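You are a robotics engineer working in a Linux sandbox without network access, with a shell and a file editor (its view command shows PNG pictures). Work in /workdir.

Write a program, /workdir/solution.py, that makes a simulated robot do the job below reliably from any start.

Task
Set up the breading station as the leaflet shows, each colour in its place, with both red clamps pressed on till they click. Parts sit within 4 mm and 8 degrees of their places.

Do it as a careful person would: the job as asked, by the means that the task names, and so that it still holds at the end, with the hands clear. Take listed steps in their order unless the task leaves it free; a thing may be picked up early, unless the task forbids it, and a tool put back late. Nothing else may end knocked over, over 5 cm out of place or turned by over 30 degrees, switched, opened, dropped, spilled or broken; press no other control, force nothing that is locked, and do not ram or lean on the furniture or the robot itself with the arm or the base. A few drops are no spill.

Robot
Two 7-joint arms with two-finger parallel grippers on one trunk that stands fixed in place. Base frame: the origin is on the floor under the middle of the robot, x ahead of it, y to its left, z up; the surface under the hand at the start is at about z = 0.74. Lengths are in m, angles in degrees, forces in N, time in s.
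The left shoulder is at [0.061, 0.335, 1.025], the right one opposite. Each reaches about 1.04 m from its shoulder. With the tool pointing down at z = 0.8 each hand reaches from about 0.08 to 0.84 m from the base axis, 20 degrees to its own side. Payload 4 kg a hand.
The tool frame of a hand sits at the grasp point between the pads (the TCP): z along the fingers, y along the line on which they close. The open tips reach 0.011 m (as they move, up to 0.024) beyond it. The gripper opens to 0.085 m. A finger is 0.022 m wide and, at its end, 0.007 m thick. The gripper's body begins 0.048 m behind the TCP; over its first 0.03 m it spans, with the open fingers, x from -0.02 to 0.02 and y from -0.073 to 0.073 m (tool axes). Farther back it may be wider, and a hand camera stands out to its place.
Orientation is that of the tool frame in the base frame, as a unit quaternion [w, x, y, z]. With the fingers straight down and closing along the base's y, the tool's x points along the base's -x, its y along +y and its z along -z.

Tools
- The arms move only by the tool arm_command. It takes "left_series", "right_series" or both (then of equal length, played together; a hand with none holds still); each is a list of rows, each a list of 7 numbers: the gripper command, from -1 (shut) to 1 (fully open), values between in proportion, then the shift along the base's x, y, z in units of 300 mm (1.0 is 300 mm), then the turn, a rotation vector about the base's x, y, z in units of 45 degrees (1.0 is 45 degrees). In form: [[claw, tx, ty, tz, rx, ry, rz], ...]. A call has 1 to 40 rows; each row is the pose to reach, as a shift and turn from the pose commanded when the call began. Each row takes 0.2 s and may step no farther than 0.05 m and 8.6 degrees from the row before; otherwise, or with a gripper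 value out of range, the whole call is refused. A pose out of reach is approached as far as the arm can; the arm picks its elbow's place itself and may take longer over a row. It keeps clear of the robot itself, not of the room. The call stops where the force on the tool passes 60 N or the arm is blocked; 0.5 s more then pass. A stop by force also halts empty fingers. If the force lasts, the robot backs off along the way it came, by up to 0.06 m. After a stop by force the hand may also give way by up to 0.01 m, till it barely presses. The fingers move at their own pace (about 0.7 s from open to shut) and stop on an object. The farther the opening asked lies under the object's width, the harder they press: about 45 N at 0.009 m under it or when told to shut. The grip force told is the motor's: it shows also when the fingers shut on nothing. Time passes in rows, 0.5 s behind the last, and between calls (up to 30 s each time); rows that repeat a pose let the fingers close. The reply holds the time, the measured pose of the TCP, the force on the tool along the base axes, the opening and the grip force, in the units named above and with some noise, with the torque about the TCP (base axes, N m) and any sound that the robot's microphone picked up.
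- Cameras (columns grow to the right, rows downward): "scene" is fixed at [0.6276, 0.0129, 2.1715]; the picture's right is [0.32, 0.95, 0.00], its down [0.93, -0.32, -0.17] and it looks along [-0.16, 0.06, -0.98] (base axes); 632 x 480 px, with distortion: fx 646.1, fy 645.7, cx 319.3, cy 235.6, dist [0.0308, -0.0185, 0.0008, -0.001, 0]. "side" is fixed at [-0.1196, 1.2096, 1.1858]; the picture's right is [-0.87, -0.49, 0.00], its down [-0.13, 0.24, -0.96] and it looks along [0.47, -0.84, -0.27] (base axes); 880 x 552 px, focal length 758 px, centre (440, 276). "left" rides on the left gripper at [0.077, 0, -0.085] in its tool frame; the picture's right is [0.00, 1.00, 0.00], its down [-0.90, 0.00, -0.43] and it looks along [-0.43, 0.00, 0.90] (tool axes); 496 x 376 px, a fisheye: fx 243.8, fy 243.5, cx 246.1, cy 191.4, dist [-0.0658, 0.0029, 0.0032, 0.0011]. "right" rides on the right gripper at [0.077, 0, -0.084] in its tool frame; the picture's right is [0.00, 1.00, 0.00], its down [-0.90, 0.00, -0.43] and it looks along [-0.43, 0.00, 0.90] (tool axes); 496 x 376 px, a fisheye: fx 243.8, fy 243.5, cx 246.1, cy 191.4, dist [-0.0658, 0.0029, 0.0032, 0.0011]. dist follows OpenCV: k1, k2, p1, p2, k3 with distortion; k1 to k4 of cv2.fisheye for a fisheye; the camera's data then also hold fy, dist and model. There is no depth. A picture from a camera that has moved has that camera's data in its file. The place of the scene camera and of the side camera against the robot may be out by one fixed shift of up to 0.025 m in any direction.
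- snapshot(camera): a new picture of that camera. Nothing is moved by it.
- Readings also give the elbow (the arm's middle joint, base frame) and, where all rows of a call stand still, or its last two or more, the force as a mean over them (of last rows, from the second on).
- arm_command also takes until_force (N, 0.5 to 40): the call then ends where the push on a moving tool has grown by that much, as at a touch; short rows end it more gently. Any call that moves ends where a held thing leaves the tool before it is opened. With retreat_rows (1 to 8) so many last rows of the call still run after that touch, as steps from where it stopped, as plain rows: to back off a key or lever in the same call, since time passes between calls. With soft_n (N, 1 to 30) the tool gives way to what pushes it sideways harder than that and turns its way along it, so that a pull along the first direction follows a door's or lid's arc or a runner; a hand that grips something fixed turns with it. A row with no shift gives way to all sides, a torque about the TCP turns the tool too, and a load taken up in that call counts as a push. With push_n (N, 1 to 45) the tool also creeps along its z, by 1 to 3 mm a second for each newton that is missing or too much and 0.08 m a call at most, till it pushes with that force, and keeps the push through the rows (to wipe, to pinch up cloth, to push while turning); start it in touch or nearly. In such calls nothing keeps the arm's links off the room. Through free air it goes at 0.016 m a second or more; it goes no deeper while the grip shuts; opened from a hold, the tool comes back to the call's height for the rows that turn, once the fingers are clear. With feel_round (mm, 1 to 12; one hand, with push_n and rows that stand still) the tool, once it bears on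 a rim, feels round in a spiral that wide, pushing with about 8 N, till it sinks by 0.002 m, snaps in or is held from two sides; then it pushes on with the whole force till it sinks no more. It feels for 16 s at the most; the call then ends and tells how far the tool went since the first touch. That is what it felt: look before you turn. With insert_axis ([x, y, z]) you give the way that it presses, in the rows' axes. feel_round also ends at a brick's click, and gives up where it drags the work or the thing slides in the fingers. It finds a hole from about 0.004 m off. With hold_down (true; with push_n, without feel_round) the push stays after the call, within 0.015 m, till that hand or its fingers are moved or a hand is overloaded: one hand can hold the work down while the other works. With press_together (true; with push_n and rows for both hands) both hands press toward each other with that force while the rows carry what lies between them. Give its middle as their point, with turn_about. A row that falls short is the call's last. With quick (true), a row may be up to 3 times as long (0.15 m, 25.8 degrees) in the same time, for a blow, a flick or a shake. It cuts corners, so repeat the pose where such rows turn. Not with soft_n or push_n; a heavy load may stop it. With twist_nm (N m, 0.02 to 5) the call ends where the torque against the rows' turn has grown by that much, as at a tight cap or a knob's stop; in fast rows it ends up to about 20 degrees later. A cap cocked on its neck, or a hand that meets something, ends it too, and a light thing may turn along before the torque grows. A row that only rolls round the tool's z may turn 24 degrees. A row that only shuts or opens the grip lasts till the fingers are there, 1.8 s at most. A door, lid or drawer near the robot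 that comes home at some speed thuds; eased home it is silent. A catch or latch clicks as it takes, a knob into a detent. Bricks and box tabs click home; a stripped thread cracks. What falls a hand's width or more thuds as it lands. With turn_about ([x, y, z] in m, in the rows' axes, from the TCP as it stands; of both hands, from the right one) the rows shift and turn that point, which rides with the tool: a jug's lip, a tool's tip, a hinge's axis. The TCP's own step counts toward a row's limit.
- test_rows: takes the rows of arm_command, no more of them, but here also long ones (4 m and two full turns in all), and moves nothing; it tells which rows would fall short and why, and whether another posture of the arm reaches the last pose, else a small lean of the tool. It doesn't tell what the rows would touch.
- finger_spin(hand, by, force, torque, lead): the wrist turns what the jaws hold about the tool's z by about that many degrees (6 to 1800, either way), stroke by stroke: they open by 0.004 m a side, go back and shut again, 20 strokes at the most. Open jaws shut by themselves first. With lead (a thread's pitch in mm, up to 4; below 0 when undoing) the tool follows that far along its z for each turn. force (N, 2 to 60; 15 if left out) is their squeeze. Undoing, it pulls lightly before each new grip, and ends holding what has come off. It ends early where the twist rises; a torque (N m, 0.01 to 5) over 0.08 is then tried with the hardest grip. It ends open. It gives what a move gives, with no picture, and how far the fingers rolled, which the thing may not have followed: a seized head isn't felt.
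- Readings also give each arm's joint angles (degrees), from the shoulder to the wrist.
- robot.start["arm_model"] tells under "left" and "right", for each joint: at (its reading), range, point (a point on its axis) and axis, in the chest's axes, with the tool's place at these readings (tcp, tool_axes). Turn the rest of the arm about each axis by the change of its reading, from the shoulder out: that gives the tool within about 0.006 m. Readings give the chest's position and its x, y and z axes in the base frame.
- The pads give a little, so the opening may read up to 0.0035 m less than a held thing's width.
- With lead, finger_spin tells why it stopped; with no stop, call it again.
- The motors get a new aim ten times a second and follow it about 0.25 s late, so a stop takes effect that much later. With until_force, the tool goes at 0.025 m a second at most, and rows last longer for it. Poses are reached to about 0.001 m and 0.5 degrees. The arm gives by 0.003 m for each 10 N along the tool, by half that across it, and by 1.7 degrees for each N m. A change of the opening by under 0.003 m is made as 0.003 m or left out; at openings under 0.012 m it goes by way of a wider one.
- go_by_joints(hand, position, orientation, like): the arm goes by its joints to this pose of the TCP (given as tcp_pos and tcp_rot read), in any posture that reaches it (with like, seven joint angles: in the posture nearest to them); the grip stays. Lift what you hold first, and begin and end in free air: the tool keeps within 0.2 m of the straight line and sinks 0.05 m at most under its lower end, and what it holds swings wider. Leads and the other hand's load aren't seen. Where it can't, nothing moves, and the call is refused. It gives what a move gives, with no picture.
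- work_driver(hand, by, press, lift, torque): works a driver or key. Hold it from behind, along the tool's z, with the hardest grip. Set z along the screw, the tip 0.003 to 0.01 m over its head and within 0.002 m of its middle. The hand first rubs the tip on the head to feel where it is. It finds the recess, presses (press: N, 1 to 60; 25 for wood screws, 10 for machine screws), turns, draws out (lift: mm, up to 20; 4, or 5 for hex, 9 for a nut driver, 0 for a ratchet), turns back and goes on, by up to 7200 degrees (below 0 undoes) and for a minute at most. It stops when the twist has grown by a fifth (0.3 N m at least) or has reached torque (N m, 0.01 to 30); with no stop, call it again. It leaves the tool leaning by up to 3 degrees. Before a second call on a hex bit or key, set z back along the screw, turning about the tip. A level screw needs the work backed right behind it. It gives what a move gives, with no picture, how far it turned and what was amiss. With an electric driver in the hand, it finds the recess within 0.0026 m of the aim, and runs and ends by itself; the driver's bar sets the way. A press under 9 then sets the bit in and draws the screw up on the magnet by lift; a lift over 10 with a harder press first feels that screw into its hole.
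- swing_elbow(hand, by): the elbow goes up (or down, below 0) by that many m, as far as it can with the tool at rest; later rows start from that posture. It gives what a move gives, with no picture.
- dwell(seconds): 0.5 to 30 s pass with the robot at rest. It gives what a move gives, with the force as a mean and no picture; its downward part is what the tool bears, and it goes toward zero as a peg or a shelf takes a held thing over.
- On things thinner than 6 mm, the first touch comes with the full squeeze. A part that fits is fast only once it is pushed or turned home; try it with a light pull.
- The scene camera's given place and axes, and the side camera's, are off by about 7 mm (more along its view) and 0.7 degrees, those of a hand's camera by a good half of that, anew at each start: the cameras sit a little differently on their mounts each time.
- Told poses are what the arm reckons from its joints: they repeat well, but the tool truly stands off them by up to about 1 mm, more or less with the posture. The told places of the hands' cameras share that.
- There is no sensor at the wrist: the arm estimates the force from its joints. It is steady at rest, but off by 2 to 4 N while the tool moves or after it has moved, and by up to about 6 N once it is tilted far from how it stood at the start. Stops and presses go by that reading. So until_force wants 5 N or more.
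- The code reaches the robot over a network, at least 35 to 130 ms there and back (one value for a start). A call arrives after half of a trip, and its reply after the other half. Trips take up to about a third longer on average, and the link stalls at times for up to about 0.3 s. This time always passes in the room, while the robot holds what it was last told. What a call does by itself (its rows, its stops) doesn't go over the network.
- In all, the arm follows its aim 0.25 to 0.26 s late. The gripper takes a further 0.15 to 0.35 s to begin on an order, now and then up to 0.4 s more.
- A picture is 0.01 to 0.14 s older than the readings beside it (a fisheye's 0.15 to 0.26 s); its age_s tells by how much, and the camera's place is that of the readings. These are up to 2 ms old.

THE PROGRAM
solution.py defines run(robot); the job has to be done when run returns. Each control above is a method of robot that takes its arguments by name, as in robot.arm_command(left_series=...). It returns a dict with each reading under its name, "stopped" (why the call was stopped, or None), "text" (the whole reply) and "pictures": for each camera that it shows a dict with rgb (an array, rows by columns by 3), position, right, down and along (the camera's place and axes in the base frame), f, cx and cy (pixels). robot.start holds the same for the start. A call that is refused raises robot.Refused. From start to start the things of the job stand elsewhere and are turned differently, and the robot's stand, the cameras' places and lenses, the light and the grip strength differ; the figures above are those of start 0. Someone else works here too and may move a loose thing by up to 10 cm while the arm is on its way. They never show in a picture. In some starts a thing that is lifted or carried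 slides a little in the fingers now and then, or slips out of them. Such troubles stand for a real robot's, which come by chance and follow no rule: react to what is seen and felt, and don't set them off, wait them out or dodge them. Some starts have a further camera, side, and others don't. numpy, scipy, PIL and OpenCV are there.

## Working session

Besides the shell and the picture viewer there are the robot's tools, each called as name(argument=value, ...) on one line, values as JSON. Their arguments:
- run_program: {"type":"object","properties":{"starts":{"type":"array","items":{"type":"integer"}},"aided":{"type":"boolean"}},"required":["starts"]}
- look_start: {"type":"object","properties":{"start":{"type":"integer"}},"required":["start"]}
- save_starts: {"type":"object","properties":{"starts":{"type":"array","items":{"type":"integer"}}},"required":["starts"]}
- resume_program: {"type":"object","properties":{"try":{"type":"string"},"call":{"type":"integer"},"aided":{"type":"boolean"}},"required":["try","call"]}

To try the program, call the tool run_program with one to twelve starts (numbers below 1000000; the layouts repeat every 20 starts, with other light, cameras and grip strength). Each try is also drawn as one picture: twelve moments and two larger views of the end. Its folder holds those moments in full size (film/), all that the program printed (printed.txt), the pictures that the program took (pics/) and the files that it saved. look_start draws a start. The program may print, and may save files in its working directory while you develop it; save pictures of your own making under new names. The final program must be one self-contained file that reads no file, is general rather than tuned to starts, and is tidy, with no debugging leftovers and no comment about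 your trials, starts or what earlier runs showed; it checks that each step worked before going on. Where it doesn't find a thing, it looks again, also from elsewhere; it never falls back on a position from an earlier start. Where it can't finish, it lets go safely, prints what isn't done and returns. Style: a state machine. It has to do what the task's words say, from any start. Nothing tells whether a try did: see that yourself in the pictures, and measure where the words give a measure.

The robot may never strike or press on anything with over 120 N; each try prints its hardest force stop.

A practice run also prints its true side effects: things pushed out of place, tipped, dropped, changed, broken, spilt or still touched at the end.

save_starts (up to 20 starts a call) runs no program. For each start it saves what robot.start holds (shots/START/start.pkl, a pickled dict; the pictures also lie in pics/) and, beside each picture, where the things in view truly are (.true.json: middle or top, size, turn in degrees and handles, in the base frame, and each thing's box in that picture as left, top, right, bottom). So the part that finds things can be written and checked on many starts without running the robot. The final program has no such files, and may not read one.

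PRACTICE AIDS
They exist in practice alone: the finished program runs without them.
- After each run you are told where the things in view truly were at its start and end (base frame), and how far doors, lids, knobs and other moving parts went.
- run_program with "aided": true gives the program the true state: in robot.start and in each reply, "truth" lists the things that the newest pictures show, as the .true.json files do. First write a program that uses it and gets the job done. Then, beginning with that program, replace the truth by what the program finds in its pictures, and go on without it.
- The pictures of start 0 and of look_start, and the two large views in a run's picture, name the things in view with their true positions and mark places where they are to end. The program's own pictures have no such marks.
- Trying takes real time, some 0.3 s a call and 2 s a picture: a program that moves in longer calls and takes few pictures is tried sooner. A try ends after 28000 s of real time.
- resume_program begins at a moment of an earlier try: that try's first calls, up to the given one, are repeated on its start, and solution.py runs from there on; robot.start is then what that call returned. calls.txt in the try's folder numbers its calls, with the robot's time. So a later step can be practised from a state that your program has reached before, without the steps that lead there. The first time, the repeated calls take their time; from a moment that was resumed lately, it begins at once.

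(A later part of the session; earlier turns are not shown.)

```bash
cd /workdir; cat src/d_hand.py src/e_parts.py
```

```text
# ---------------------------------------------------------------------------------------- hands

DOWN = turn(Y, 180)
CAMERA = shift(0.077, 0, -0.085) @ turn(Y, -25.5)
FULL_OPENING = 0.085


def route(poses, pace=30 * MM):
    """The poses after the first, with steps put in between that are short enough for one row."""
    rows = []
    for start, end in zip(poses, poses[1:]):
        way, spin = end[:3, 3] - start[:3, 3], turn_between(start, end)
        count = int(np.ceil(max(norm(way) / pace, norm(spin) / 7.5, 1e-6)))
        for share in np.arange(1, count + 1) / count:
            rows.append(turn(spin, share) @ start)
            rows[-1][:3, 3] = start[:3, 3] + share * way
    return rows


def sweep(start, end, yaw):
    """Poses along a straight line that turn by `yaw` about the vertical, and tip as need be."""
    tip, way = turn_between(start, turn(Z, -yaw) @ end), end[:3, 3] - start[:3, 3]
    count = int(max(norm(way) / 0.028, np.hypot(yaw, norm(tip)) / 7)) + 1
    poses = []
    for share in np.arange(count + 1) / count:
        poses.append(turn(Z, share * yaw) @ turn(tip, share) @ start)
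        poses[-1][:3, 3] = start[:3, 3] + share * way
    return poses


def raised(pose, height):
    return shift(z=max(0.0, height - pose[2, 3])) @ pose


class Hand:
    """One arm with its gripper and camera."""

    UPPER_ARM, FOREARM, WRIST = 0.42, 0.314, 0.31
    NEAREST, FARTHEST = 0.255, 0.715    # the wrist's working range, from the shoulder
    AHEAD = 0.14                        # how far it stays in front of the shoulders

    def __init__(self, robot, name):
        self.robot, self.name = robot, name
        self.side = 1 if name == "left" else -1
        self.shoulder = np.add(robot.start["chest position"], robot.start["arm_model"][name]["point"][1])
        self.mount = np.eye(4)
        self.calibrated = False
        self.clicked = False
        self.asked = FULL_OPENING
        self.read(robot.start)

    # Orders to the robot

    def read(self, reply):
        w, *xyz = reply[f"{self.name}_tcp_rot"]
        self.pose = shift(*reply[f"{self.name}_tcp_pos"])
        self.pose[:3, :3] = Rotation.from_quat([*xyz, w]).as_matrix()
        self.opening = float(np.clip(reply[f"{self.name}_gripper_width"], 0, FULL_OPENING))
        self.joints = reply[f"{self.name}_joint angles"]
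        self.elbow = np.array(reply[f"{self.name}_elbow"]) - self.shoulder
        self.force = np.array(reply[f"{self.name}_contact_force"])
        heard = reply["text"].partition("heard")[2]
        self.clicked |= "snap" in heard or "click" in heard

    def order(self, control, **arguments):
        """Runs one of the robot's controls, and tells whether it was neither refused nor stopped."""
        try:
            reply = control(**arguments)
        except self.robot.Refused as refusal:
            print(f"The {self.name} arm's order was refused: {refusal}")
            return False
        self.read(reply)
        return not reply["stopped"]

    def look(self):
        reply = self.robot.snapshot(camera=self.name)
        return View(reply["pictures"][self.name], self.pose, self.opening, self.mount)

    def series(self, poses):
        rows = [(2 * self.asked / FULL_OPENING - 1, *(pose[:3, 3] - self.pose[:3, 3]) / 0.3,
                 *turn_between(self.pose, pose) / 45) for pose in poses]
        return {f"{self.name}_series": np.array(rows).tolist()}

    def follow(self, poses, settle=2, **options):
        """Goes through the poses, one to a row, and tells whether it got to the last."""
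        poses = list(poses) + [poses[-1]] * settle
        while poses:
            batch = list(itertools.takewhile(lambda pose: gap(self.pose, pose)[1] < 165, poses[:40]))
            if not self.order(self.robot.arm_command, **self.series(batch), **options):
                return False
            distance, angle = gap(self.pose, batch[-1])
            if distance > 0.01 or angle > 4:
                return False
            poses = poses[len(batch):]
        return True

    def move(self, *poses, pace=30 * MM, **options):
        return self.follow(route([self.pose, *poses], pace), **options)

    def can_pass(self, stations):
        """Asks the robot whether the arm gets from here to these poses, one after the other."""
        poses, roll = [self.pose], self.roll()
        for station in stations:
            way, roll = self.swing(poses[-1], roll, station)
            poses += [self.within_reach(pose) for pose in way[8:-1:8]] + [station]
        try:
            return "short" not in self.robot.test_rows(**self.series(poses[1:]))["text"]
        except self.robot.Refused:
            return True

    def grip(self, opening):
        self.asked = min(opening, FULL_OPENING)
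        self.follow([self.pose], settle=1)

    def ease(self):
        """Gives way till the tool barely presses."""
        for _ in range(8):
            if norm(self.force) > 8:
                self.follow([shift(*(0.25 * MM * self.force)) @ self.pose], settle=1)

    def feel_in(self, force, width):
        """Feels round for the opening under what it holds, and presses that down into it."""
        self.follow([self.pose], push_n=force, feel_round=width, insert_axis=[0, 0, -1])
        self.ease()

    def raise_elbow(self):
        if self.high_elbow(self.pose)[2] - self.elbow[2] > 0.025:
            self.order(self.robot.swing_elbow, hand=self.name, by=0.3)

    def twisted(self):
        """Whether the shoulder or the wrist has flipped over."""
        return self.joints[1] < 0 or self.joints[5] < 0

    def untwist(self):
        like = [-self.side * self.bearing(self.pose[:3, 3]), 30, 0, 90, 0, 60,
                self.side * self.roll_at(self.pose)]
        *xyz, w = Rotation.from_matrix(self.pose[:3, :3]).as_quat().tolist()
        self.order(self.robot.go_by_joints, hand=self.name, position=self.pose[:3, 3].tolist(),
                   orientation=[w, *xyz], like=np.array(like).tolist())

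    # What the arm can do

    def bearing(self, point):
        return np.degrees(np.arctan2(*(point - self.shoulder)[1::-1]))

    def wrist(self, pose):
        """The wrist's place for a pose of the tool, from the shoulder."""
        return pose[:3, 3] - self.WRIST * pose[:3, 2] - self.shoulder

    def high_elbow(self, pose):
        """The elbow's highest place for a pose of the tool, from the shoulder."""
        wrist = self.wrist(pose)
        span = norm(wrist)
        ahead = wrist / span
        along = min(self.UPPER_ARM, (self.UPPER_ARM ** 2 - self.FOREARM ** 2 + span ** 2) / (2 * span))
        return along * ahead + np.sqrt(self.UPPER_ARM ** 2 - along ** 2) * unit(Z - ahead[2] * ahead)

    def forearm(self, pose):
        """The forearm's direction for a pose of the tool, and the direction that is up from it."""
        wrist = self.wrist(pose)
        ahead, level = unit(wrist - self.high_elbow(pose)), unit(wrist * (1, 1, 0))
        return ahead, (ahead @ level) * Z - ahead[2] * level

    def roll_at(self, pose):
        """The wrist's roll for a pose of the tool. Near a straight wrist the elbow gives way."""
        ahead, up = self.forearm(pose)
        x, y, _ = (ahead + 0.35 * up) @ pose[:3, :3]
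        return np.degrees(np.arctan2(-y, x))

    def roll(self):
        """The roll that the wrist would have with the elbow up; it may exceed half a turn."""
        now = self.side * self.joints[6]
        return now + wrap(self.roll_at(self.pose) - now)

    def strain(self, *poses):
        """How near the poses come to the arm's limits: 0 is at ease, infinite is beyond them."""
        worst = 0.0
        for pose in poses:
            wrist, span = self.wrist(pose), norm(self.wrist(pose))
            if not (self.NEAREST < span < self.FARTHEST and wrist[0] > self.AHEAD):
                return np.inf
            straight, upward = np.dot(self.forearm(pose), pose[:3, 2])
            bend = np.degrees(np.arccos(straight))
            if bend > 108 or upward > 0.25:
                return np.inf
            limits = ((span, 0.65, self.FARTHEST), (span, 0.35, self.NEAREST),
                      (wrist[0], 0.24, self.AHEAD), (-self.side * wrist[1], 0.45, 0.7),
                      (abs(self.roll_at(pose)), 130, 200), (bend, 35, 0), (bend, 92, 112),
                      (upward, -0.25, 0.25))
            worst = max(worst, sum(2 * min(1, max(0, (value - easy) / (hard - easy))) ** 2
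                                   for value, easy, hard in limits))
        return worst

    def within_reach(self, pose, margin=0.0):
        """The pose, moved level as far as it takes for the arm to reach it with its elbow ahead."""
        wrist = self.wrist(pose)
        way = np.array([max(wrist[0], self.AHEAD), wrist[1]])
        nearest, farthest = (np.sqrt(max(span ** 2 - wrist[2] ** 2, 0.0))
                             for span in (self.NEAREST + margin, self.FARTHEST - margin))
        upright = 0.06 + np.sqrt(max(self.FOREARM ** 2 - (self.UPPER_ARM - wrist[2]) ** 2, 0.0))
        level = min(max(norm(way), nearest, upright), farthest)
        return shift(*(level * unit(way) - wrist[:2])) @ pose

    def swing(self, start, roll, end):
        """Poses from one to another, the way round that the wrist allows, and its roll at the end."""
        options = []
        for turns in (0, -1, 1):
            yaw = wrap(heading(end @ DOWN) - heading(start @ DOWN)) + 360 * turns
            way = sweep(start, end, yaw)
            final = roll + wrap(np.diff([self.roll_at(pose) for pose in way])).sum()
            options.append((max(abs(final), 186), abs(yaw), way, final))
        return min(options, key=lambda option: option[:2])[2:]

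    def viewpoint(self, point, roll, pitch, distance):
        """A pose of the tool from which the camera looks at a point."""
        pose = shift(*point) @ turn(Z, self.bearing(point) + 180 - roll) @ turn(Y, pitch) @ DOWN
        return self.within_reach(pose @ turn(Y, -25.5) @ shift(z=-distance) @ inverse(CAMERA), 0.03)
# ---------------------------------------------------------------- the parts, in the leaflet's order

@dataclass(eq=False)
class Grasp:
    pose: np.ndarray    # the tool in the part's frame
    width: float        # what the fingers span
    opening: float      # how far they open to reach it and to let it go
    cost: float


class Thing:
    def __init__(self, name, shape, pose=None):
        self.name, self.shape = name, shape
        self.pose = pose        # where it is, as far as known
        self.merit = 0.0        # of the fit that found it there

    def solids(self):
        return [] if self.pose is None else moved(self.pose, self.shape.solids)


class Part(Thing):
    def __init__(self, name, step, shape, grasps, seat, mouth, rack=(), snaps=False, bias=0.0):
        super().__init__(name, shape)
        self.step, self.grasps = step, grasps
        self.seat = seat        # its place in the base's frame
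        self.mouth = mouth      # how far above that place it enters its opening
        self.rack = rack        # the room taken by what it stands in at first, in its own frame
        self.snaps = snaps      # it has to be pressed till it clicks
        self.bias = bias        # how far along its y its foot is set, so that it stays upright
        self.stand = []         # its rack, where that was seen
        self.last = None        # where it was before it got lost
        self.barred = set()     # the hands and grasps that did not work where it is now
        self.snapped = self.placed = False
        self.setbacks = 0

    def lose(self):
        if self.pose is not None:
            self.last, self.pose, self.merit, self.placed = self.pose, None, 0.0, False
            self.barred.clear()

    def bar(self, hand, grasp):
        self.barred |= {(hand, other) for other in self.grasps if gap(other.pose, grasp.pose)[1] < 22}


def pinches(frame, closings, tilts, width, beyond, play=18, cost=0.0):
    """Grasps at a frame, with sizes in mm. The fingers close along its y, turned by each of the
    closings; the tool tilts about that line, and the tips reach beyond the frame's origin."""
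    back = shift(z=beyond * MM - finger_reach(width * MM))
    return [Grasp(frame @ turn(Z, closing) @ turn(Y, tilt) @ DOWN @ back, width * MM,
                  min((width + play) * MM, FULL_OPENING), cost)
            for closing, tilt in itertools.product(closings, tilts)]


def side_pinches(z, closings, width, depth, play=18, cost=1.0):
    """Grasps for a part that lies: the fingers' corners reach `depth` past its axis."""
    grasps = []
    for tilt in (30, 45, 60, 75, 90):
        beyond = (depth - 11 * np.cos(np.radians(tilt))) / np.sin(np.radians(tilt))
        grasps += pinches(spot(0, 0, z), closings, (tilt, -tilt), width, beyond, play, cost)
    return grasps


TILTS, ALL_ROUND = range(-40, 41, 10), range(0, 360, 15)


def pan_grasps():
    walls = ((0, 60.7), (90, 48.2), (180, 60.7), (270, 48.2))
    return [grasp for (side, y), (z, cost) in itertools.product(walls, ((25, 0), (33, 0.3)))
            for grasp in pinches(turn(Z, side) @ spot(0, y, 33) @ turn(X, -5) @ spot(0, 0, z - 33),
                                 (0, 180), TILTS, 2.6, 8, cost=cost)]


def grid_grasps():
    return [grasp for z, cost in ((28, 0), (34, 0.3))
            for grasp in pinches(spot(0, 0, z), ALL_ROUND, TILTS, 14, 10, cost=cost)]


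def clamp_grasps():
    grasps = []
    for across, width in ((turn(Z, 90), 40), (turn(Z, 0), 26)):
        for x, (z, cost) in itertools.product((0, -6, 6), ((12, 0), (16.5, 0.8))):
            grasps += pinches(across @ spot(x, 0, z), (0, 180), (*TILTS, -5, 5), width, 6, 14,
                              cost + abs(x) / 8)
        grasps += pinches(across @ spot(0, 0, 15), (0, 180), (-60, -50, 50, 60), width, 4, 14, 0.8)
    return grasps


def sign_grasps():
    grasps = [grasp for x, (z, cost) in itertools.product((0, -13, 13, -26, 26), ((64, 0), (73, 0.3)))
              for grasp in pinches(spot(x, 0, z), (0, 180), TILTS, 5, 10, cost=cost + abs(x) / 60)]
    return grasps + [grasp for z in (45, 58) for grasp in side_pinches(z, (90, 270), 80, 1.2, cost=1.5)]


def shaker_grasps():
    return (pinches(spot(0, 0, 69), ALL_ROUND, TILTS, 37.3, 10, play=14)
            + pinches(spot(0, 0, 77), ALL_ROUND, TILTS, 36.6, 10, play=14, cost=0.3)
            + side_pinches(68, ALL_ROUND, 37.3, 13, play=14))


def spoon_grasps(shape):
    """By the bowl, or by the handle where the fingers get past the bowl."""
    radius, height = shape.dome[1] / MM, shape.dome[0][2] / MM
    bowl = np.array([(spot(0, 0, height) @ turn(Z, about) @ turn(Y, up) @ spot(radius, 0, 0))[:3, 3]
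                     for about in range(0, 181, 15) for up in range(-90, 91, 15)])
    grasps = pinches(spot(0, radius / 2, height), (0, 180), TILTS, radius, radius - 2.5, play=16)
    for z, (depth, cost) in itertools.product((50, 65), ((9, 1), (4.5, 1.3))):
        for grasp in side_pinches(z, ALL_ROUND, 12, depth, cost=cost):
            fingers = finger_boxes(grasp.width) + finger_boxes(grasp.opening)
            if Boxes(moved(grasp.pose, fingers)).clearance(bowl) > 2.5 * MM:
                grasps.append(grasp)
    return grasps


def station_parts():
    grid, clamp = grid_shape(), clamp_shape()
    parts = []
    for x, paint in zip(BAYS, ("white", "blue", "yellow")):
        parts += [
            Part(f"{paint} pan", 2, pan_shape(paint), pan_grasps(), spot(x, BAY_Y, FLOOR), 10 * MM),
            Part("grid", 3, grid, grid_grasps(), spot(x, BAY_Y, FLOOR + 4), 36 * MM),
            Part(f"{paint} sign", 5, sign_shape(paint), sign_grasps(), spot(x, SLOT_Y, FLOOR), 20 * MM,
                 rack=[box((-45, 45), (-14, 14), (0, 19))])]
    for x in POSTS:
        parts.append(Part("clamp", 4, clamp, clamp_grasps(), spot(x, BAY_Y, SHOULDER), 13 * MM,
                          snaps=True))
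    for x, paint in zip(SHAKER_HOLES, ("blue", "black", "purple")):
        parts.append(Part(f"{paint} shaker", 6, shaker_shape(paint), shaker_grasps(),
                          spot(x, HOLE_Y, FLOOR), 24 * MM))
    for x, (paint, *size) in zip(SPOON_HOLES, (("green", 13.5, 114), ("orange", 19.5, 126.5))):
        shape = spoon_shape(paint, *size)
        parts.append(Part(f"{paint} spoon", 7, shape, spoon_grasps(shape), spot(x, HOLE_Y, FLOOR),
                          24 * MM, rack=[box((-17, 17), (-14, 14), (0, 19))], bias=0.7 * MM))
    return sorted(parts, key=lambda part: part.step)
```

```bash
cd /workdir; cat src/f_bench.py src/g_plan.py
```

```text
# ----------------------------------------------------------------------- what is known of the bench

GOOD_FIT, FOUND_FIT, SURE_FIT = 0.55, 0.68, 0.76    # to confirm a pose, take a new one, look no more
FLOORS = (3, 14, 24, 33, 44, 60)                    # heights in mm on which a part may come to lie
NEAR, STRAIGHT = 3.3 * MM, 6.5                      # how well a part has to sit in its place


def standing(pose, within=10):
    return abs(pose[2, 3] - TRAY_FLOOR) < 3 * MM and lean(pose) < within


def levelled(shape, pose, floor):
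    """The pose set upright on a floor, with the shape's middle where it was."""
    middle = carry(pose, shape.middle)
    return shift(*middle[:2], floor) @ turn(Z, heading(pose)) @ shift(*-shape.middle[:2])


def variations(shape, pose):
    """Poses round a fitted one, from which a better fit may be reached."""
    pivot = shift(z=shape.middle[2])
    turns = [turn(Z, angle) @ turn(X, -3) for angle in range(0, 360, 30) if shape.spin == 360]
    if not standing(pose):
        turns += [turn(axis, angle) for axis in (X, Y, Z) for angle in (-14, 14)]
    return [pose @ pivot @ change @ inverse(pivot) for change in turns]


@dataclass
class Goal:
    holder: Thing       # what the part is to stand in or on
    place: np.ndarray   # in the holder's frame
    mouth: float        # how far above that place it enters its opening; 0 if there is none
    detour: float = 0.0     # what it costs that this is only a stop on the way

    @property
    def pose(self):
        return self.holder.pose @ self.place


class Bench:
    def __init__(self):
        self.table = Thing("table", None, np.eye(4))
        self.base, self.block = Thing("base", BASE), Thing("spoon block", BLOCK)
        self.trays = []
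        self.parts = station_parts()

    # The room that things take

    def loose(self):
        return [part for part in self.parts if not part.placed]

    def part_solids(self, without=None):
        return [solid for part in self.parts if part is not without for solid in part.solids()]

    def solids(self, without=None):
        stands = [solid for part in self.parts for solid in part.stand]
        return self.base.solids() + self.block.solids() + stands + self.part_solids(without)

    def leaflet(self):
        """The room behind the base, where the leaflet leans."""
        x, y = self.base.pose[:2, 3]
        return moved(shift(x + 0.2, y, TABLE) @ turn(Y, 20), [box((0, 200), (-220, 220), (0, 320))])

    def obstacles(self, without=None, wary=False):
        """All that is known. Trays not found may be anywhere, and so may parts if it is wary."""
        unknown = 0 if len(self.trays) == 2 else 12
        if wary and any(part.pose is None for part in self.parts):
            unknown = 135
        room = moved(shift(z=TABLE), [box((150, 1200), (-1200, 1200), (-50, unknown))])
        if self.base.pose is not None:
            room += self.solids(without) + self.leaflet()
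        return Boxes(room + [solid for tray in self.trays for solid in tray.solids()])

    def neighbours(self, part, distance):
        body = Boxes(moved(part.pose, part.shape.solids, distance))
        return [other for other in self.parts if other is not part and other.pose is not None
                and body.contain(carry(other.pose, other.shape.points)).any()]

    # The base and the other holders

    def find_base(self, view, middle):
        """Looks for the base, with the parts that it carries, and tells whether it is there."""
        def covers(pose):
            return [solid for part in self.parts for solid in moved(
                pose @ inverse(self.base.pose) if part.placed else np.eye(4), part.solids())]

        guesses = Overhead([view], middle, 0.36).search(BASE, np.eye(4), TABLE, 4)
        fit = max((refine(BASE, pose, [view], (20, 20, 8, 1, 1, 5), (8, 6, 4, 3, 2), covers(pose))
                   for _, pose in guesses), key=lambda fit: fit.support)
        found = fit.support > FOUND_FIT and fit.count > 100
        if found:
            self.move(self.base, levelled(BASE, fit.pose, TABLE))
        return found

    def calibrate(self, views):
        """Fits the camera's mount and the base together, and tells whether that worked."""
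        fit = refine(BASE, self.base.pose, views, (10, 10, 2, 0.1, 0.1, 3),
                     (12, 9, 6, 4, 3, 2, 1.5, 1.5, 1.5), self.part_solids(), mount=True)
        if fit.support > 0.75:
            self.move(self.base, fit.pose)
        else:
            views[0].mount[:] = np.eye(4)
        return fit.support > 0.75

    def move(self, holder, pose):
        for part in self.parts:
            if part.placed and holder is self.base:
                part.pose = pose @ inverse(holder.pose) @ part.pose
        holder.pose = pose

    def track_holder(self, holder, views):
        """Follows the base or the block by new views, and tells whether they leave it in no doubt."""
        fit = refine(holder.shape, holder.pose, views, (4, 4, 0.2, 0.05, 0.05, 1), (5, 3, 2, 1.5),
                     self.part_solids())
        if fit.support > GOOD_FIT and fit.count > 40:
            self.move(holder, fit.pose)
        return fit.support > GOOD_FIT or fit.count < 25

    def find_holder(self, shape, floor, overhead):
        return max((refine(shape, pose, overhead.views, (10, 10, 0.3, 0.2, 0.2, 3), (6, 4, 3, 2),
                           self.base.solids() + self.part_solids())
                    for _, pose in overhead.search(shape, np.eye(4), floor, 4)),
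                   key=lambda fit: fit.merit)

    # Finding the parts

    def areas(self, part):
        """The middles of the areas in which to look for a part, the likeliest first."""
        base = self.base.pose[:2, 3]
        hints = [part.last] + [other.pose for other in self.loose() if other.step == part.step]
        hint = next((pose[:2, 3] for pose in hints if pose is not None), base)
        beside = [(0.48, base[1] + y) for y in (0.35, -0.35)]
        if len(self.trays) == 2:
            beside = [tray.pose[:2, 3] for tray in self.trays]
        around = [hint + 0.17 * np.array(way) for way in ((-1, 0), (0, 1), (0, -1), (1, 0))]
        areas = [hint, *sorted([base, *beside], key=lambda middle: norm(middle - hint)), *around]
        return np.clip(areas, (0.33, -0.62), (0.66, 0.62))

    def identify(self, overhead):
        """Brings what is known of the standing things in an area up to date."""
        views = overhead.views
        for part in self.loose():
            if part.pose is not None:
                fit = refine(part.shape, part.pose, views, (2, 2, 1, 1, 1, 3), covers=self.solids(part))
                if fit.count > 25 * len(views) and fit.merit < 0.4:
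                    part.lose()
        guesses = {part: overhead.search(part.shape, np.eye(4), TRAY_FLOOR, 40)
                   for part in self.loose() if part.merit < SURE_FIT}
        for part in 2 * list(guesses):
            if part.merit < SURE_FIT:
                self.try_poses(part, guesses[part], views, 10, (10, 10, 3, 3, 3, 20), (4, 3, 2, 1.5))
        tray = self.find_holder(TRAY, TABLE, overhead)
        if tray.merit > 0.6:
            self.trays = [other for other in self.trays if gap(other.pose, tray.pose)[0] > 0.22]
            self.trays.append(Thing("tray", TRAY, tray.pose))
        block = self.find_holder(BLOCK, TRAY_FLOOR, overhead)
        if block.merit > FOUND_FIT:
            self.block.pose = block.pose

    def hunt(self, part, overhead):
        """Looks for a part that may lie in any way and on anything."""
        for level in (True, False):
            if part.merit < SURE_FIT:
                guesses = [guess for rest in part.shape.rests(level) for floor in FLOORS
                           for guess in overhead.search(part.shape, rest, TABLE + floor * MM, 3)]
                guesses.sort(key=lambda guess: -guess[0])
                self.try_poses(part, guesses, overhead.views, 20, (10, 10, 10, 15, 15, 20),
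                               (7, 5, 4, 3, 2, 1.5))

    def try_poses(self, part, guesses, views, count, play, reaches):
        """Fits the first of the guesses that have room, and takes the best if it is good enough."""
        shape, covers = part.shape, self.solids(part)
        others, ground = Boxes(self.part_solids(part) + self.leaflet()), self.obstacles(part)

        def overlap(pose):
            return others.contain(carry(pose, shape.core)).mean()

        def best(poses, reaches):
            fits = [refine(shape, pose, views, play, reaches,
                           covers + moved(pose, part.rack) * bool(standing(pose))) for pose in poses]
            return max((fit for fit in fits if overlap(fit.pose) < 0.02
                        and ground.clearance(carry(fit.pose, shape.points)) < 6 * MM),
                       key=lambda fit: fit.merit, default=Fit(np.eye(4), 0, 0))

        fit = best(itertools.islice((pose for _, pose in guesses if overlap(pose) < 0.15), count), reaches)
        while fit.merit > 0.2:
            other = best(variations(shape, fit.pose), (10, 7, 5, 3, 2, 1.5))
            if other.merit < fit.merit + 0.01:
                break
            fit = other
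        if fit.merit > max(GOOD_FIT if part.setbacks else FOUND_FIT, part.merit):
            part.pose, part.merit = fit.pose, fit.merit
            if standing(fit.pose):
                part.stand = moved(fit.pose, part.rack)

    def track(self, part, views):
        """Follows a part at rest, and tells whether the views and the newest of them bear it out."""
        shape, covers = part.shape, self.solids(part)
        guess, plays = part.pose, ((3, 3, 2, 3, 3, 5), (6, 6, 6, 10, 10, 15))
        if standing(guess, within=2):
            guess = levelled(shape, guess, TRAY_FLOOR)
            plays = (3, 3, 0.4, 0.7, 0.7, 5), (6, 6, 3, 3, 3, 15)
        fit = fit_near(shape, guess, views, plays, covers)
        newest = refine(shape, fit.pose, views[-1:], [0.5] * 6, (2,), covers)
        if fit.merit < GOOD_FIT or newest.count > 15 and newest.support < 0.5:
            return False
        part.pose = fit.pose
        return True

    def find_at(self, part, pose, views):
        """Looks for a part where it was put, and tells whether it is about there."""
        fit = fit_near(part.shape, pose, views, ((1, 1, 0.5, 1, 1, 2), (5, 5, 5, 4, 4, 8)),
                       self.solids(part))
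        found = fit.support > GOOD_FIT and fit.colour > 0.2
        if found:
            part.pose = fit.pose
        return found

    # The parts' places

    def seats(self, part):
        """The places in the base that are open to a part; parts that are alike share theirs."""
        return [Goal(self.base, twin.seat @ turn(Z, angle), part.mouth)
                for twin in self.loose() if twin.shape is part.shape
                for angle in range(0, 360, part.shape.spin or 90)]

    def check_seat(self, part):
        """Notes whether a part sits in an open place of its kind, and if so makes that its own."""
        part.placed = False
        middle = shift(*part.shape.middle)
        for goal in self.seats(part):
            distance, angle = gap(part.pose @ middle, goal.pose @ middle)
            if (distance < NEAR and (angle if part.shape.spin else lean(part.pose)) < STRAIGHT
                    and part.snapped == part.snaps):
                owner = min(self.parts, key=lambda other: gap(other.seat, goal.place)[0])
                owner.seat, part.seat, part.placed = part.seat, goal.place, True
                break
        return part.placed

    def stops(self, part, due):
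        """Places where a part can be set down: out of the way, or to be taken with a better grasp."""
        goals = self.tray_stops(part)
        if part.shape.spin == 360:
            holes = [(self.base, part.seat, part.mouth)] * due
            if self.block.pose is not None:
                holes += [(self.block, spot(x, 0, 0), 20 * MM) for x in BLOCK_HOLES]
            goals += [Goal(holder, place @ turn(Z, angle), mouth, 2.5)
                      for holder, place, mouth in holes for angle in range(0, 360, 15)]
        for goal in goals:
            goal.detour += self.hindrance(part, goal.pose)
        better = self.hindrance(part, part.pose) - 0.5
        return [goal for goal in goals
                if gap(goal.pose, part.pose)[0] > 0.02 or self.hindrance(part, goal.pose) < better]

    def hindrance(self, part, pose):
        """How much a part at a pose would be in the way of low ones that are due before it."""
        points = carry(pose, part.shape.points)[:, :2]
        low = [other.pose[:2, 3] for other in self.loose()
               if other.step < part.step and other.pose is not None and other.shape.middle[2] < 0.03]
        return sum(5 * ramp(norm(points - place, axis=1).min(), 0.06, 0.03) for place in low)

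    def tray_stops(self, part):
        """Free places on the trays; a part that needs a rack to stand is laid down."""
        shape, others, goals = part.shape, Boxes(self.solids(part)), []
        rests = [turn(Z, angle) @ shape.resting(up) for angle in range(0, 360, 45)
                 for up in ((Y, -Y) if part.rack else (Z,))]
        for tray, x, y, rest in itertools.product(self.trays, range(-135, 136, 45), (-50, 0, 50), rests):
            goal = Goal(tray, spot(x, y, 4) @ rest, 0, 6 if part.rack else 3)
            on_tray = (abs(carry(goal.place, shape.points)[:, :2]) < (0.168, 0.103)).all()
            handy = -0.8 < goal.pose[0, 2] < 0.1
            if on_tray and handy and gap(goal.pose, part.pose)[0] > 0.06:
                room = others.clearance(carry(goal.pose, shape.points))
                goal.detour += ramp(room, 0.03, 0.01)
                goals += [goal] * bool(room > 0.01)
        return goals
# ------------------------------------------------------------------------------------- planning

HOVER = 0.07    # how far back from a grasp the hand stops to look


@functools.lru_cache
def hand_points(opening):
    return np.concatenate([surface_points(finger_boxes(opening) + HAND_BODY),
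                           surface_points(WRIST_BODY, 0.02)])


def effort(hand, tool):
    """How awkward it is for a hand to take or leave a part at this pose of the tool."""
    if lean(tool @ DOWN) > 92:
        return np.inf
    return (lean(tool @ DOWN) / 40) ** 2 + hand.strain(tool, shift(z=0.07) @ tool, tool @ shift(z=-HOVER))


def crowding(obstacles, tool, grasp):
    """How tight it is for a hand that comes to a pose along its axis and leaves it upward."""
    open_, shut = hand_points(grasp.opening), hand_points(grasp.width)
    stations = [(tool @ shift(z=-back), open_) for back in (0, 0.02, 0.04, HOVER)]
    stations += [(shift(z=up) @ tool, shut) for up in (0, 0.025, 0.05)]
    stations += [(shift(z=0.03) @ tool @ shift(z=-HOVER), open_)]
    least = np.inf
    for pose, points in stations:
        least = np.minimum(least, obstacles.clearances(carry(pose, points)))
        if least.min() < 0.8 * MM:
            return np.inf
    return 1.5 * norm(ramp(least, 8 * MM, 1 * MM) ** 2)


@dataclass
class Plan:
    part: Part
    hand: Hand
    grasp: Grasp
    goal: Goal


class Planner:
    """Keeps the cheapest of the plans that it has been asked to consider."""

    def __init__(self, bench, hands, at_work):
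        self.bench, self.hands, self.at_work = bench, hands, at_work
        self.best, self.cost = None, np.inf

    def next_plan(self, due):
        """A plan for one of the parts that are due, or else for one that is in their way."""
        bench = self.bench
        touching = {part: bench.neighbours(part, 4 * MM) for part in due}
        due = [part for part in due
               if not any(other.placed and other.step > part.step for other in touching[part])]
        loads = {part: [other for other in touching[part] if not (other.placed or standing(other.pose))]
                 for part in due}
        choices = ([part for part in due if not loads[part]], sum(loads.values(), []), due,
                   [other for part in due for other in bench.neighbours(part, 0.04) if not other.placed])
        for parts in choices:
            for part in dict.fromkeys(parts):
                if part in due:
                    self.consider(part, bench.seats(part))
            for part in dict.fromkeys(parts):
                if self.cost > 4:
                    self.consider(part, bench.stops(part, part in due))
            if self.best:
                return self.best

    def consider(self, part, goals):
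        """Tries all ways for either hand to take a part to one of the goals."""
        in_the_way = Boxes([solid for other in self.bench.loose() if other is not part
                            for solid in other.solids()])
        goals = [goal for goal in goals if in_the_way.clearance(carry(goal.pose, part.shape.points)) > 0]
        obstacles = self.bench.obstacles(part)
        least = min((goal.detour for goal in goals), default=np.inf)
        takes = sorted(((grasp, part.pose @ grasp.pose) for grasp in part.grasps),
                       key=lambda entry: entry[0].cost + (lean(entry[1] @ DOWN) / 40) ** 2)
        for (grasp, take), hand in itertools.product(takes, self.hands):
            cost = grasp.cost + 0.2 * (hand is not self.at_work)
            if least + cost + (lean(take @ DOWN) / 40) ** 2 >= self.cost or (hand, grasp) in part.barred:
                continue
            cost += effort(hand, take)
            if least + cost < self.cost:
                cost += crowding(obstacles, take, grasp)
            if least + cost < self.cost:
                self.consider_goals(Plan(part, hand, grasp, None), cost, goals, obstacles)

    def consider_goals(self, plan, cost, goals, obstacles):
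        hand, grasp = plan.hand, plan.grasp
        roll = hand.roll_at(plan.part.pose @ grasp.pose)
        puts = [goal.pose @ grasp.pose for goal in goals]
        costs = [cost + goal.detour + effort(hand, put) + abs(hand.roll_at(put) - roll) / 400
                 for goal, put in zip(goals, puts)]
        for index in np.argsort(costs)[:24]:
            if costs[index] < self.cost:
                total = costs[index] + crowding(obstacles, puts[index], grasp)
                if total < self.cost:
                    self.best, self.cost = Plan(plan.part, hand, grasp, goals[index]), total
```

```bash
cd /workdir; cat src/h_job.py src/z_dev.py
```

```text
# ------------------------------------------------------------------------------ the state machine

class State(Enum):
    SURVEY = auto()
    FIND_BASE = auto()
    CHOOSE = auto()
    SEARCH = auto()
    APPROACH = auto()
    GRASP = auto()
    CARRY = auto()
    INSERT = auto()
    PRESS = auto()
    RELEASE = auto()
    PUT_BACK = auto()
    INSPECT = auto()
    REVIEW = auto()
    FINISH = auto()


class Job:
    TOUCH = 8           # the force at which a careful move stops, in N
    SETBACKS = 14       # how many a part may have before the job is given up

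    def __init__(self, robot):
        self.hands = [Hand(robot, "left"), Hand(robot, "right")]
        self.bench = Bench()
        self.hand = None        # the hand at work; the other one is parked
        self.part = None
        self.plan = None
        self.views = []         # of the part, on the way to it
        self.origin = None      # where the held part was taken from
        self.first_hold = None  # its pose in the tool's frame when the fingers shut
        self.hold = None        # and its pose in that frame now
        self.jams = 0           # how often it has missed its opening
        self.base_losses = 0

    def run(self):
        state = State.SURVEY
        while state:
            state = getattr(self, state.name.lower())()

    def setback(self, why, then):
        print(f"{self.part.name}: {why}")
        self.part.setbacks += 1
        if self.part.setbacks < self.SETBACKS:
            return then
        if self.part.setbacks == self.SETBACKS and self.hold is not None:
            return State.PUT_BACK
        return State.FINISH

    # Moving and looking

    def travel(self, hand, target, land=True):
        """Goes over whatever is in between, no higher than that takes, and down to a pose."""
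        points, held = hand_points(round(max(hand.asked, hand.opening), 3)), None
        if self.hold is None:
            hand.raise_elbow()
        else:
            points, held = np.concatenate([points, carry(self.hold, self.part.shape.points)]), self.part
        obstacles = self.bench.obstacles(held, wary=True)
        way, _ = hand.swing(hand.pose, hand.roll(), target)
        ends = np.array([way[0][2, 3], target[2, 3]])
        for height in np.arange(min(ends.min(), 1.1), 1.12, 0.012):
            lifts = np.linspace(*np.maximum(height - ends, 0), len(way))
            over = [hand.within_reach(shift(z=lift) @ pose) for lift, pose in zip(lifts, way)]
            if all(obstacles.clearance(carry(pose, points)) > 0.02 for pose in over):
                break
        return hand.move(*over, *[target] * land)

    def use(self, hand):
        """Puts a hand to work, with the other one out of its way."""
        if hand is not self.hand:
            self.park(self.hands[hand is self.hands[0]])
        if hand.twisted():
            self.park(hand)
        self.hand = hand

    def park(self, hand):
        pose = shift(0.25, 0.72 * hand.side, 1.04)
        roll = np.clip(hand.roll(), -90, 90)
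        self.travel(hand, pose @ turn(Z, hand.bearing(pose[:3, 3]) + 180 - roll) @ DOWN)
        if hand.twisted():
            hand.untwist()

    def tour(self, stops):
        """Pictures from a row of viewpoints, each a point, the wrist's roll, a pitch and a distance."""
        views = []
        for stop in stops:
            pose = self.hand.within_reach(raised(self.hand.viewpoint(*stop), 0.91), 0.02)
            self.travel(self.hand, pose, land=False)
            views.append(self.hand.look())
        return views

    def tour_base(self, stops):
        """A tour whose points are given in mm in the base's frame."""
        return self.tour([(carry(self.bench.base.pose, np.array(at) * MM), *rest) for at, *rest in stops])

    def glance(self, hover):
        """A picture from beside a hovering pose, to see what shows only edge-on from there."""
        sides = [shift(z=0.03) @ hover @ shift(y=y) for y in (-0.06, 0.06)]
        side = min(sides, key=lambda pose: abs(norm(self.hand.wrist(pose)) - 0.45))
        self.travel(self.hand, side, land=False)
        return self.hand.look()

    def scan(self, middle, turned=0):
        """Looks at an area from four sides, notes what stands there, and gives the pictures."""
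        corners = ((-70, -50, 100), (-70, 50, 40), (70, 50, -40), (70, -50, -100))
        frame = shift(*middle, TRAY_FLOOR) @ turn(Z, turned)
        views = self.tour([(carry(frame, (x * MM, y * MM, 0.03)), roll, 12, 0.27) for x, y, roll in corners])
        overhead = Overhead(views, middle, 0.28)
        self.bench.identify(overhead)
        return overhead

    def see_hold(self):
        """Finds how the part sits in the fingers; gives the picture, or None if they are empty."""
        part, hand = self.part, self.hand
        part.pose = hand.pose @ self.hold
        view = hand.look()
        if hand.opening < self.plan.grasp.width / 2:
            return None
        pads = hand.pose @ shift(z=finger_reach(hand.opening) - 0.01)
        pads = pads @ turn(Y, np.degrees(np.arctan2(-pads[2, 0], -pads[2, 2])))
        plays = (0.3, 0.5, 0.3, 0.7, 0.5, 0.7), (2, 0.3, 6, 0.7, 3, 0.7), (6, 1, 8, 3, 10, 4)
        fit = fit_near(part.shape, hand.pose @ self.first_hold, [view], plays, self.bench.solids(part),
                       pads, part.pose)
        if fit.support > 0.45:
            part.pose, self.hold = fit.pose, inverse(hand.pose) @ fit.pose
        return view

    def over_goal(self, height):
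        return shift(z=height) @ self.plan.goal.pose @ inverse(self.hold)

    def let_go(self):
        hand = self.hand
        self.hold = None
        hand.grip(self.plan.grasp.opening)
        hand.move(hand.pose @ shift(z=-0.02), pace=7 * MM, settle=0)
        hand.move(hand.pose @ shift(z=0.02 - HOVER))

    def dropped(self):
        self.let_go()
        return self.setback("it is not in the fingers", State.SEARCH)

    def withdraw(self, why):
        self.jams += 1
        clear = self.over_goal(self.plan.goal.mouth + 0.01)
        self.hand.move(raised(self.hand.pose, clear[2, 3]), pace=6 * MM)
        return self.setback(why, State.CARRY if self.jams < 4 else State.PUT_BACK)

    def judge(self, pose, views):
        """Notes whether the part is in its place; if not, gives the state that mends that."""
        if not self.bench.find_at(self.part, pose, views):
            return self.setback("not seen in its place", State.SEARCH)
        if not self.bench.check_seat(self.part):
            return self.setback("not properly in its place", State.CHOOSE)
        return None

    # The states

    def survey(self):
        """Checks each hand's camera against the base, and finds the parts on that hand's side."""
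        bench = self.bench
        stops = ((0, 130, -15, 0.3), (120, 110, 22, 0.19), (0, 60, 25, 0.24), (-120, 0, 20, 0.19),
                 (0, -30, -15, 0.3), (110, -70, 15, 0.21), (-110, -120, 22, 0.21), (0, -135, 0, 0.27))
        for hand in self.hands:
            if not hand.calibrated:
                self.use(hand)
                if bench.base.pose is None:
                    return State.FIND_BASE
                hand.calibrated = bench.calibrate(self.tour_base([((x, 0, DECK), *rest) for x, *rest in stops]))
                if not hand.calibrated:
                    return State.FIND_BASE
                self.scan((0.48, bench.base.pose[1, 3] + 0.35 * hand.side))
        return State.CHOOSE

    def find_base(self):
        """Looks for the base from one viewpoint after another."""
        self.base_losses += 1
        x, y = (0.5, 0.05) if self.bench.base.pose is None else self.bench.base.pose[:2, 3]
        for aside, roll in ((0, 120), (0, 30), (-0.12, -30), (0.12, -110), (-0.25, 100), (0.25, 0)):
            point = np.array([x, y + aside, TABLE])
            view, = self.tour([(point, roll, 15, 0.36)])
            if self.base_losses < 7 and self.bench.find_base(view, point):
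                return State.SURVEY if self.hold is None else State.CARRY
        print("The base was not found.")
        return State.FINISH if self.hold is None else self.setback("nowhere to put it", State.PUT_BACK)

    def choose(self):
        """Plans the next move for the first step that is not complete."""
        waiting = self.bench.loose()
        if not waiting:
            return State.REVIEW
        if any(part.setbacks >= self.SETBACKS for part in waiting):
            return State.FINISH
        due = [part for part in waiting if part.step == waiting[0].step]
        for self.part in waiting:
            if self.part.pose is None and (self.part in due or not self.part.setbacks):
                return State.SEARCH
        self.plan = Planner(self.bench, self.hands, self.hand).next_plan(due)
        self.part = self.plan.part if self.plan else min(due, key=lambda part: part.setbacks)
        return State.APPROACH if self.plan else self.setback("no way to take it", State.SEARCH)

    def search(self):
        """Looks for the part in one area after another."""
        part, bench = self.part, self.bench
        part.lose()
        for middle in bench.areas(part):
            self.use(self.hands[int(middle[1] < 0)])
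            bench.hunt(part, self.scan(middle, turned=25 * (part.setbacks % 3 - 1)))
            if part.merit > SURE_FIT:
                break
        if part.pose is None:
            part.setbacks += 4
            return self.setback("not found", State.CHOOSE)
        bench.check_seat(part)
        return State.CHOOSE

    def approach(self):
        """Brings the hand over the part, and makes sure that it is still there."""
        part, grasp, hand = self.part, self.plan.grasp, self.plan.hand
        self.use(hand)
        planned, back = part.pose, grasp.pose @ shift(z=-HOVER)
        take, put, up = planned @ grasp.pose, self.plan.goal.pose @ grasp.pose, shift(z=0.07)
        hand.raise_elbow()
        if not hand.can_pass([planned @ back, take, up @ take, up @ put, put]):
            part.bar(hand, grasp)
            return State.CHOOSE
        hand.asked = grasp.opening
        self.views = [self.glance(planned @ back)]
        if not self.bench.track(part, self.views):
            return self.setback("not where it was", State.SEARCH)
        if not self.travel(hand, part.pose @ back):
            part.bar(hand, grasp)
            return self.setback("the hand did not get there", State.CHOOSE)
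        self.views.append(hand.look())
        if not self.bench.track(part, self.views):
            return self.setback("not where it was", State.SEARCH)
        distance, angle = gap(take, part.pose @ grasp.pose)
        if distance > 5 * MM or angle > 8:
            return self.setback("it has moved", State.CHOOSE)
        return State.GRASP

    def grasp(self):
        """Goes down around the part, looks once more, shuts the fingers and lifts it a little."""
        part, grasp, hand = self.part, self.plan.grasp, self.hand
        take = part.pose @ grasp.pose
        hand.move(take @ shift(z=-0.04), settle=1)
        hand.move(take, pace=5 * MM, until_force=self.TOUCH)
        if not self.bench.track(part, self.views + [hand.look()]):
            self.let_go()
            return self.setback("not between the fingers", State.SEARCH)
        distance, angle = gap(hand.pose, part.pose @ grasp.pose)
        if distance > 4 * MM or angle > 6:
            part.bar(hand, grasp)
            self.let_go()
            return self.setback("the fingers did not get round it", State.CHOOSE)
        if distance > 0.7 * MM or angle > 1:
            hand.move(part.pose @ grasp.pose, until_force=self.TOUCH)
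        hand.grip(0.0)
        if abs(hand.opening - grasp.width) > min(4 * MM, grasp.width * 0.7):
            self.let_go()
            return self.setback("the fingers did not shut on it", State.SEARCH)
        self.origin, self.jams, part.snapped = part.pose, 0, False
        self.first_hold = self.hold = inverse(hand.pose) @ part.pose
        hand.move(shift(z=0.03) @ hand.pose, pace=6 * MM)
        if not self.see_hold():
            return self.dropped()
        if gap(self.hold, self.first_hold)[0] > 7 * MM and not part.rack:
            return self.setback("it has slid in the fingers", State.PUT_BACK)
        return State.CARRY

    def carry(self):
        """Brings the part just over its goal, checking its hold and the holder on the way."""
        hand, goal, bench = self.hand, self.plan.goal, self.bench
        arrived = self.travel(hand, self.over_goal(goal.mouth + 0.04))
        for closer in (True, False):
            view = self.see_hold()
            if not view:
                return self.dropped()
            if not arrived:
                self.part.bar(hand, self.plan.grasp)
                return self.setback("the hand did not get there", State.PUT_BACK)
            if goal.holder is bench.base and not bench.track_holder(goal.holder, [view]):
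                return self.setback("the base is not where it was", State.FIND_BASE)
            if goal.holder is bench.block and not bench.track_holder(goal.holder, [view]):
                bench.block.pose = None
                return self.setback("the block is not where it was", State.PUT_BACK)
            if closer:
                hand.move(self.over_goal(goal.mouth + 0.02), settle=0)
                hand.move(self.over_goal(goal.mouth + 6 * MM), pace=5 * MM, until_force=self.TOUCH)
        return State.INSERT

    def insert(self):
        """Lowers the part to its goal, and makes sure that it is in its opening."""
        part, hand, goal = self.part, self.hand, self.plan.goal
        hand.clicked = False
        hand.move(self.over_goal(goal.mouth + 3 * MM), settle=1, until_force=self.TOUCH)
        hand.move(self.over_goal(0 if goal.mouth else -1.5 * MM), pace=2.5 * MM, until_force=self.TOUCH)
        if not goal.mouth:
            return State.RELEASE
        allowed = min(0.45 * goal.mouth, 9 * MM)
        if self.jams and hand.pose[2, 3] - self.over_goal(0)[2, 3] > allowed:
            hand.feel_in(self.TOUCH, 1 + self.jams)
        if not self.see_hold():
            return self.dropped()
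        *aside, above = part.pose[:3, 3] - goal.pose[:3, 3]
        if above > allowed or norm(aside) > 4 * MM or gap(part.pose, goal.pose)[1] > 6:
            return self.withdraw("it did not go in")
        return State.PRESS if part.snaps else State.RELEASE

    def press(self):
        """Presses a clamp down, gently at first, till it clicks."""
        hand = self.hand
        for force in (20, 40):
            if not hand.clicked:
                hand.move(shift(z=-0.03) @ hand.pose, pace=1.5 * MM, settle=0, until_force=force)
                hand.ease()
        if not hand.clicked:
            hand.feel_in(45, 1)
        self.part.snapped = hand.clicked
        return State.RELEASE if hand.clicked else self.withdraw("it did not click")

    def release(self):
        """Lets the part go at its goal."""
        part, hand, goal = self.part, self.hand, self.plan.goal
        if part.bias and not goal.detour:
            hand.move(shift(*part.bias * goal.pose[:3, 1]) @ hand.pose, settle=1)
        part.pose = hand.pose @ self.hold
        self.let_go()
        if goal.holder is not self.bench.table:
            part.barred.clear()
        return self.setback("set down to be taken anew", State.CHOOSE) if goal.detour else State.INSPECT

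    def put_back(self):
        """Makes the place that the held part came from its goal."""
        in_rack = self.part.rack and lean(self.origin) < 15
        self.plan.goal = Goal(self.bench.table, self.origin, self.part.mouth if in_rack else 0, 1)
        self.jams = 0
        return State.CARRY

    def inspect(self):
        """Checks from two sides that the part has come to rest in its place."""
        views = [self.hand.look()]
        views.append(self.glance(self.hand.pose))
        self.bench.track_holder(self.bench.base, views)
        return self.judge(self.plan.goal.pose, views) or State.CHOOSE

    def review(self):
        """Checks the whole station once more."""
        bench = self.bench
        self.use(self.hand)
        stops = ((110, 40, 15), (0, 100, 20), (-110, 0, 15), (0, -100, 20))
        views = self.tour_base([((x, 20, SHOULDER), roll, pitch, 0.26) for x, roll, pitch in stops])
        bench.track_holder(bench.base, views)
        for self.part in bench.parts:
            state = self.judge(bench.base.pose @ self.part.seat, views)
            if state:
                return state
        return State.FINISH

    def finish(self):
        """Sets down whatever is still held, takes the hands away and reports."""
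        if self.hold is not None:
            self.hand.move(shift(z=-0.3) @ self.hand.pose, pace=5 * MM, until_force=self.TOUCH)
            self.let_go()
        for hand in self.hands:
            self.park(hand)
        left = [part.name for part in self.bench.loose()]
        print("Not done: " + ", ".join(left) if left else "The breading station is set up.")


def run(robot):
    Job(robot).run()


# ---- dev wrapper
import pickle as _pk, time as _time, traceback as _tb
_LOG = open("log.txt", "w") if __name__ != "offline" else None
_VIEWS = []
_J = {}
def _log(*a): print(*a, file=_LOG, flush=True)
def _fmt(T): return 'None' if T is None else '[%.1f %.1f %.1f] h%.1f l%.1f' % (*(T[:3, 3] * 1000), heading(T), lean(T))
def _tfmt(T): return '[%.1f %.1f %.1f] h%.0f l%.0f' % (*(T[:3, 3] * 1000), heading(T @ DOWN), lean(T @ DOWN))
def _ffmt(f): return '%s sup %.2f n %d col %.2f merit %.2f' % (_fmt(f.pose), f.support, f.count, f.colour, f.merit)
_print = print
def print(*a, **k):
    _print(*a, **k)
    if 'file' not in k: _print('##', *a, file=_LOG, flush=True)
class _Robot:
    def __init__(s, r): s._r = r; s.start = r.start; s.n = 0; s.Refused = r.Refused
    def __getattr__(s, name):
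        def call(**k):
            s.n += 1
            d = getattr(s._r, name)(**k)
            if name == 'snapshot':
                j = _J['job']; h = j.hands[k['camera'] == 'right']; p = dict(d['pictures'][k['camera']])
                p['png'] = cv2.imencode('.jpg', p.pop('rgb')[:, :, ::-1], [1, 97, cv2.IMWRITE_JPEG_SAMPLING_FACTOR, cv2.IMWRITE_JPEG_SAMPLING_FACTOR_444])[1]
                p.update(tool=h.pose, opening=h.opening, hand=h.name, mount=h.mount.copy(), call=s.n, state=_J.get('state'), part=j.part and j.part.name,
                         hold=j.hold, first_hold=j.first_hold, index=j.part and j.bench.parts.index(j.part), base=j.bench.base.pose, block=j.bench.block.pose, parts=[(q.pose, q.merit, q.stand, q.placed, q.seat, q.snapped) for q in j.bench.parts], trays=[t.pose for t in j.bench.trays], truth=d.get('truth'))
                _VIEWS.append(p); _log('   %d view %d' % (s.n, len(_VIEWS) - 1))
            elif name == 'arm_command':
                n = [q for q in k if q.endswith('series')][0][:-7]; rows = k[n + '_series']
                opt = {a: b for a, b in k.items() if not a.endswith('series')}
                extra = [l for l in d['text'].split('\n') if not l.startswith(('left_', 'right_', 't:', 'chest')) and l.strip() and 'joints allow' not in l and not l.startswith('stopped')]
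                _log('   %d t%.0f %s %d rows %s -> %s F%s w%.1f j%s %s %s' % (s.n, d['t'], n[0], len(rows), opt or '', d[n + '_tcp_pos'], d[n + '_contact_force'], d[n + '_gripper_width'] * 1000,
                     np.round(d[n + '_joint angles']).astype(int).tolist(), ('STOPPED ' + str(d['stopped'])[:75]) if d['stopped'] else '', ' | '.join(extra)[:400]))
            elif name == 'test_rows': _log('   %d %s %s' % (s.n, name, d['text'][:300]))
            else: _log('   %d %s %s j%s %s' % (s.n, name, k.get('hand'), np.round(d[k['hand'] + '_joint angles']).astype(int).tolist(), d['stopped'] or ''))
            return d
        return call
def _wrap(cls, name, after):
    f = getattr(cls, name)
    def g(self, *a, **k):
        r = f(self, *a, **k); after(self, r, *a, **k); return r
    setattr(cls, name, g)
def _state(name):
    f = getattr(Job, name)
    def g(self):
        _J['state'] = name; _log('==', name, self.part.name if self.part else '', 'real %.0f' % (_time.time() - _J['t0'])); return f(self)
    setattr(Job, name, g)
for _s in State: _state(_s.name.lower())
_FITS = []
_refine = refine
def refine(*a, **k):
    f = _refine(*a, **k); _FITS.append(f); return f
_fit_near = fit_near
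def fit_near(shape, guess, *a, **k):
    n = len(_FITS); f = _fit_near(shape, guess, *a, **k); kept = _FITS[n]
    axes = a[3] if len(a) > 3 else shift(*carry(guess, shape.middle))
    e = inverse(axes) @ f.pose @ inverse(guess) @ axes
    _log('      fit', 'kept' if f is kept else 'FREED (kept %.2f)' % kept.support, _ffmt(f), 'sh', (e[:3, 3] * 1000).round(1), 'tn', Rotation.from_matrix(e[:3, :3]).as_rotvec(degrees=True).round(1), 'tries', len(_FITS) - n)
    return f
_wrap(Bench, 'track', lambda s, r, part, *a, **k: _log('   track', part.name, r, 'newest %.2f n %d' % (_FITS[-1].support, _FITS[-1].count)))
_wrap(Bench, 'track_holder', lambda s, r, h, *a, **k: _log('   holder', h.name, r, _ffmt(_FITS[-1])))
def _off(s, part):
    m = shift(*part.shape.middle); d, a = gap(part.pose @ m, s.base.pose @ part.seat @ m); return '%.1f mm %.1f deg' % (d * 1000, a if part.shape.spin else lean(part.pose))
_wrap(Bench, 'check_seat', lambda s, r, part: _log('   seat', part.name, r, _off(s, part)))
_wrap(Bench, 'find_base', lambda s, r, *a, **k: _log('   find base', r, _ffmt(max(_FITS[-4:], key=lambda f: f.support))))
_wrap(Bench, 'calibrate', lambda s, r, v: _log('   calibrate', r, _ffmt(_FITS[-1]), (v[0].mount[:3, 3] * 1000).round(2), (Rotation.from_matrix(v[0].mount[:3, :3]).as_rotvec() * 1000).round(1)))
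_wrap(Bench, 'identify', lambda s, r, *a, **k: _log('   identify missing:', [p.name for p in s.parts if p.pose is None], 'trays', [_fmt(t.pose) for t in s.trays], 'block', _fmt(s.block.pose)))
_wrap(Bench, 'try_poses', lambda s, r, part, *a, **k: [_log('   found', part.name, _ffmt(f)) for f in _FITS[-90:] if f.pose is part.pose])
_wrap(Planner, 'next_plan', lambda s, r, *a, **k: _log('   plan', r and '%s %s %s cost %.2f grasp %s goal %s %s detour %.1f' % (r.part.name, _fmt(r.part.pose), r.hand.name, s.cost, _tfmt(r.grasp.pose), r.goal.holder.name, _fmt(r.goal.pose), r.goal.detour)))
def run(robot):
    _J['t0'] = _time.time()
    j = _J['job'] = Job(_Robot(robot))
    try:
        _dev_setup(j)
        j.run()
    except Exception:
        print(_tb.format_exc())
    finally:
        _pk.dump(_VIEWS, open('views.pkl', 'wb'))
def _dev_setup(j): pass
```

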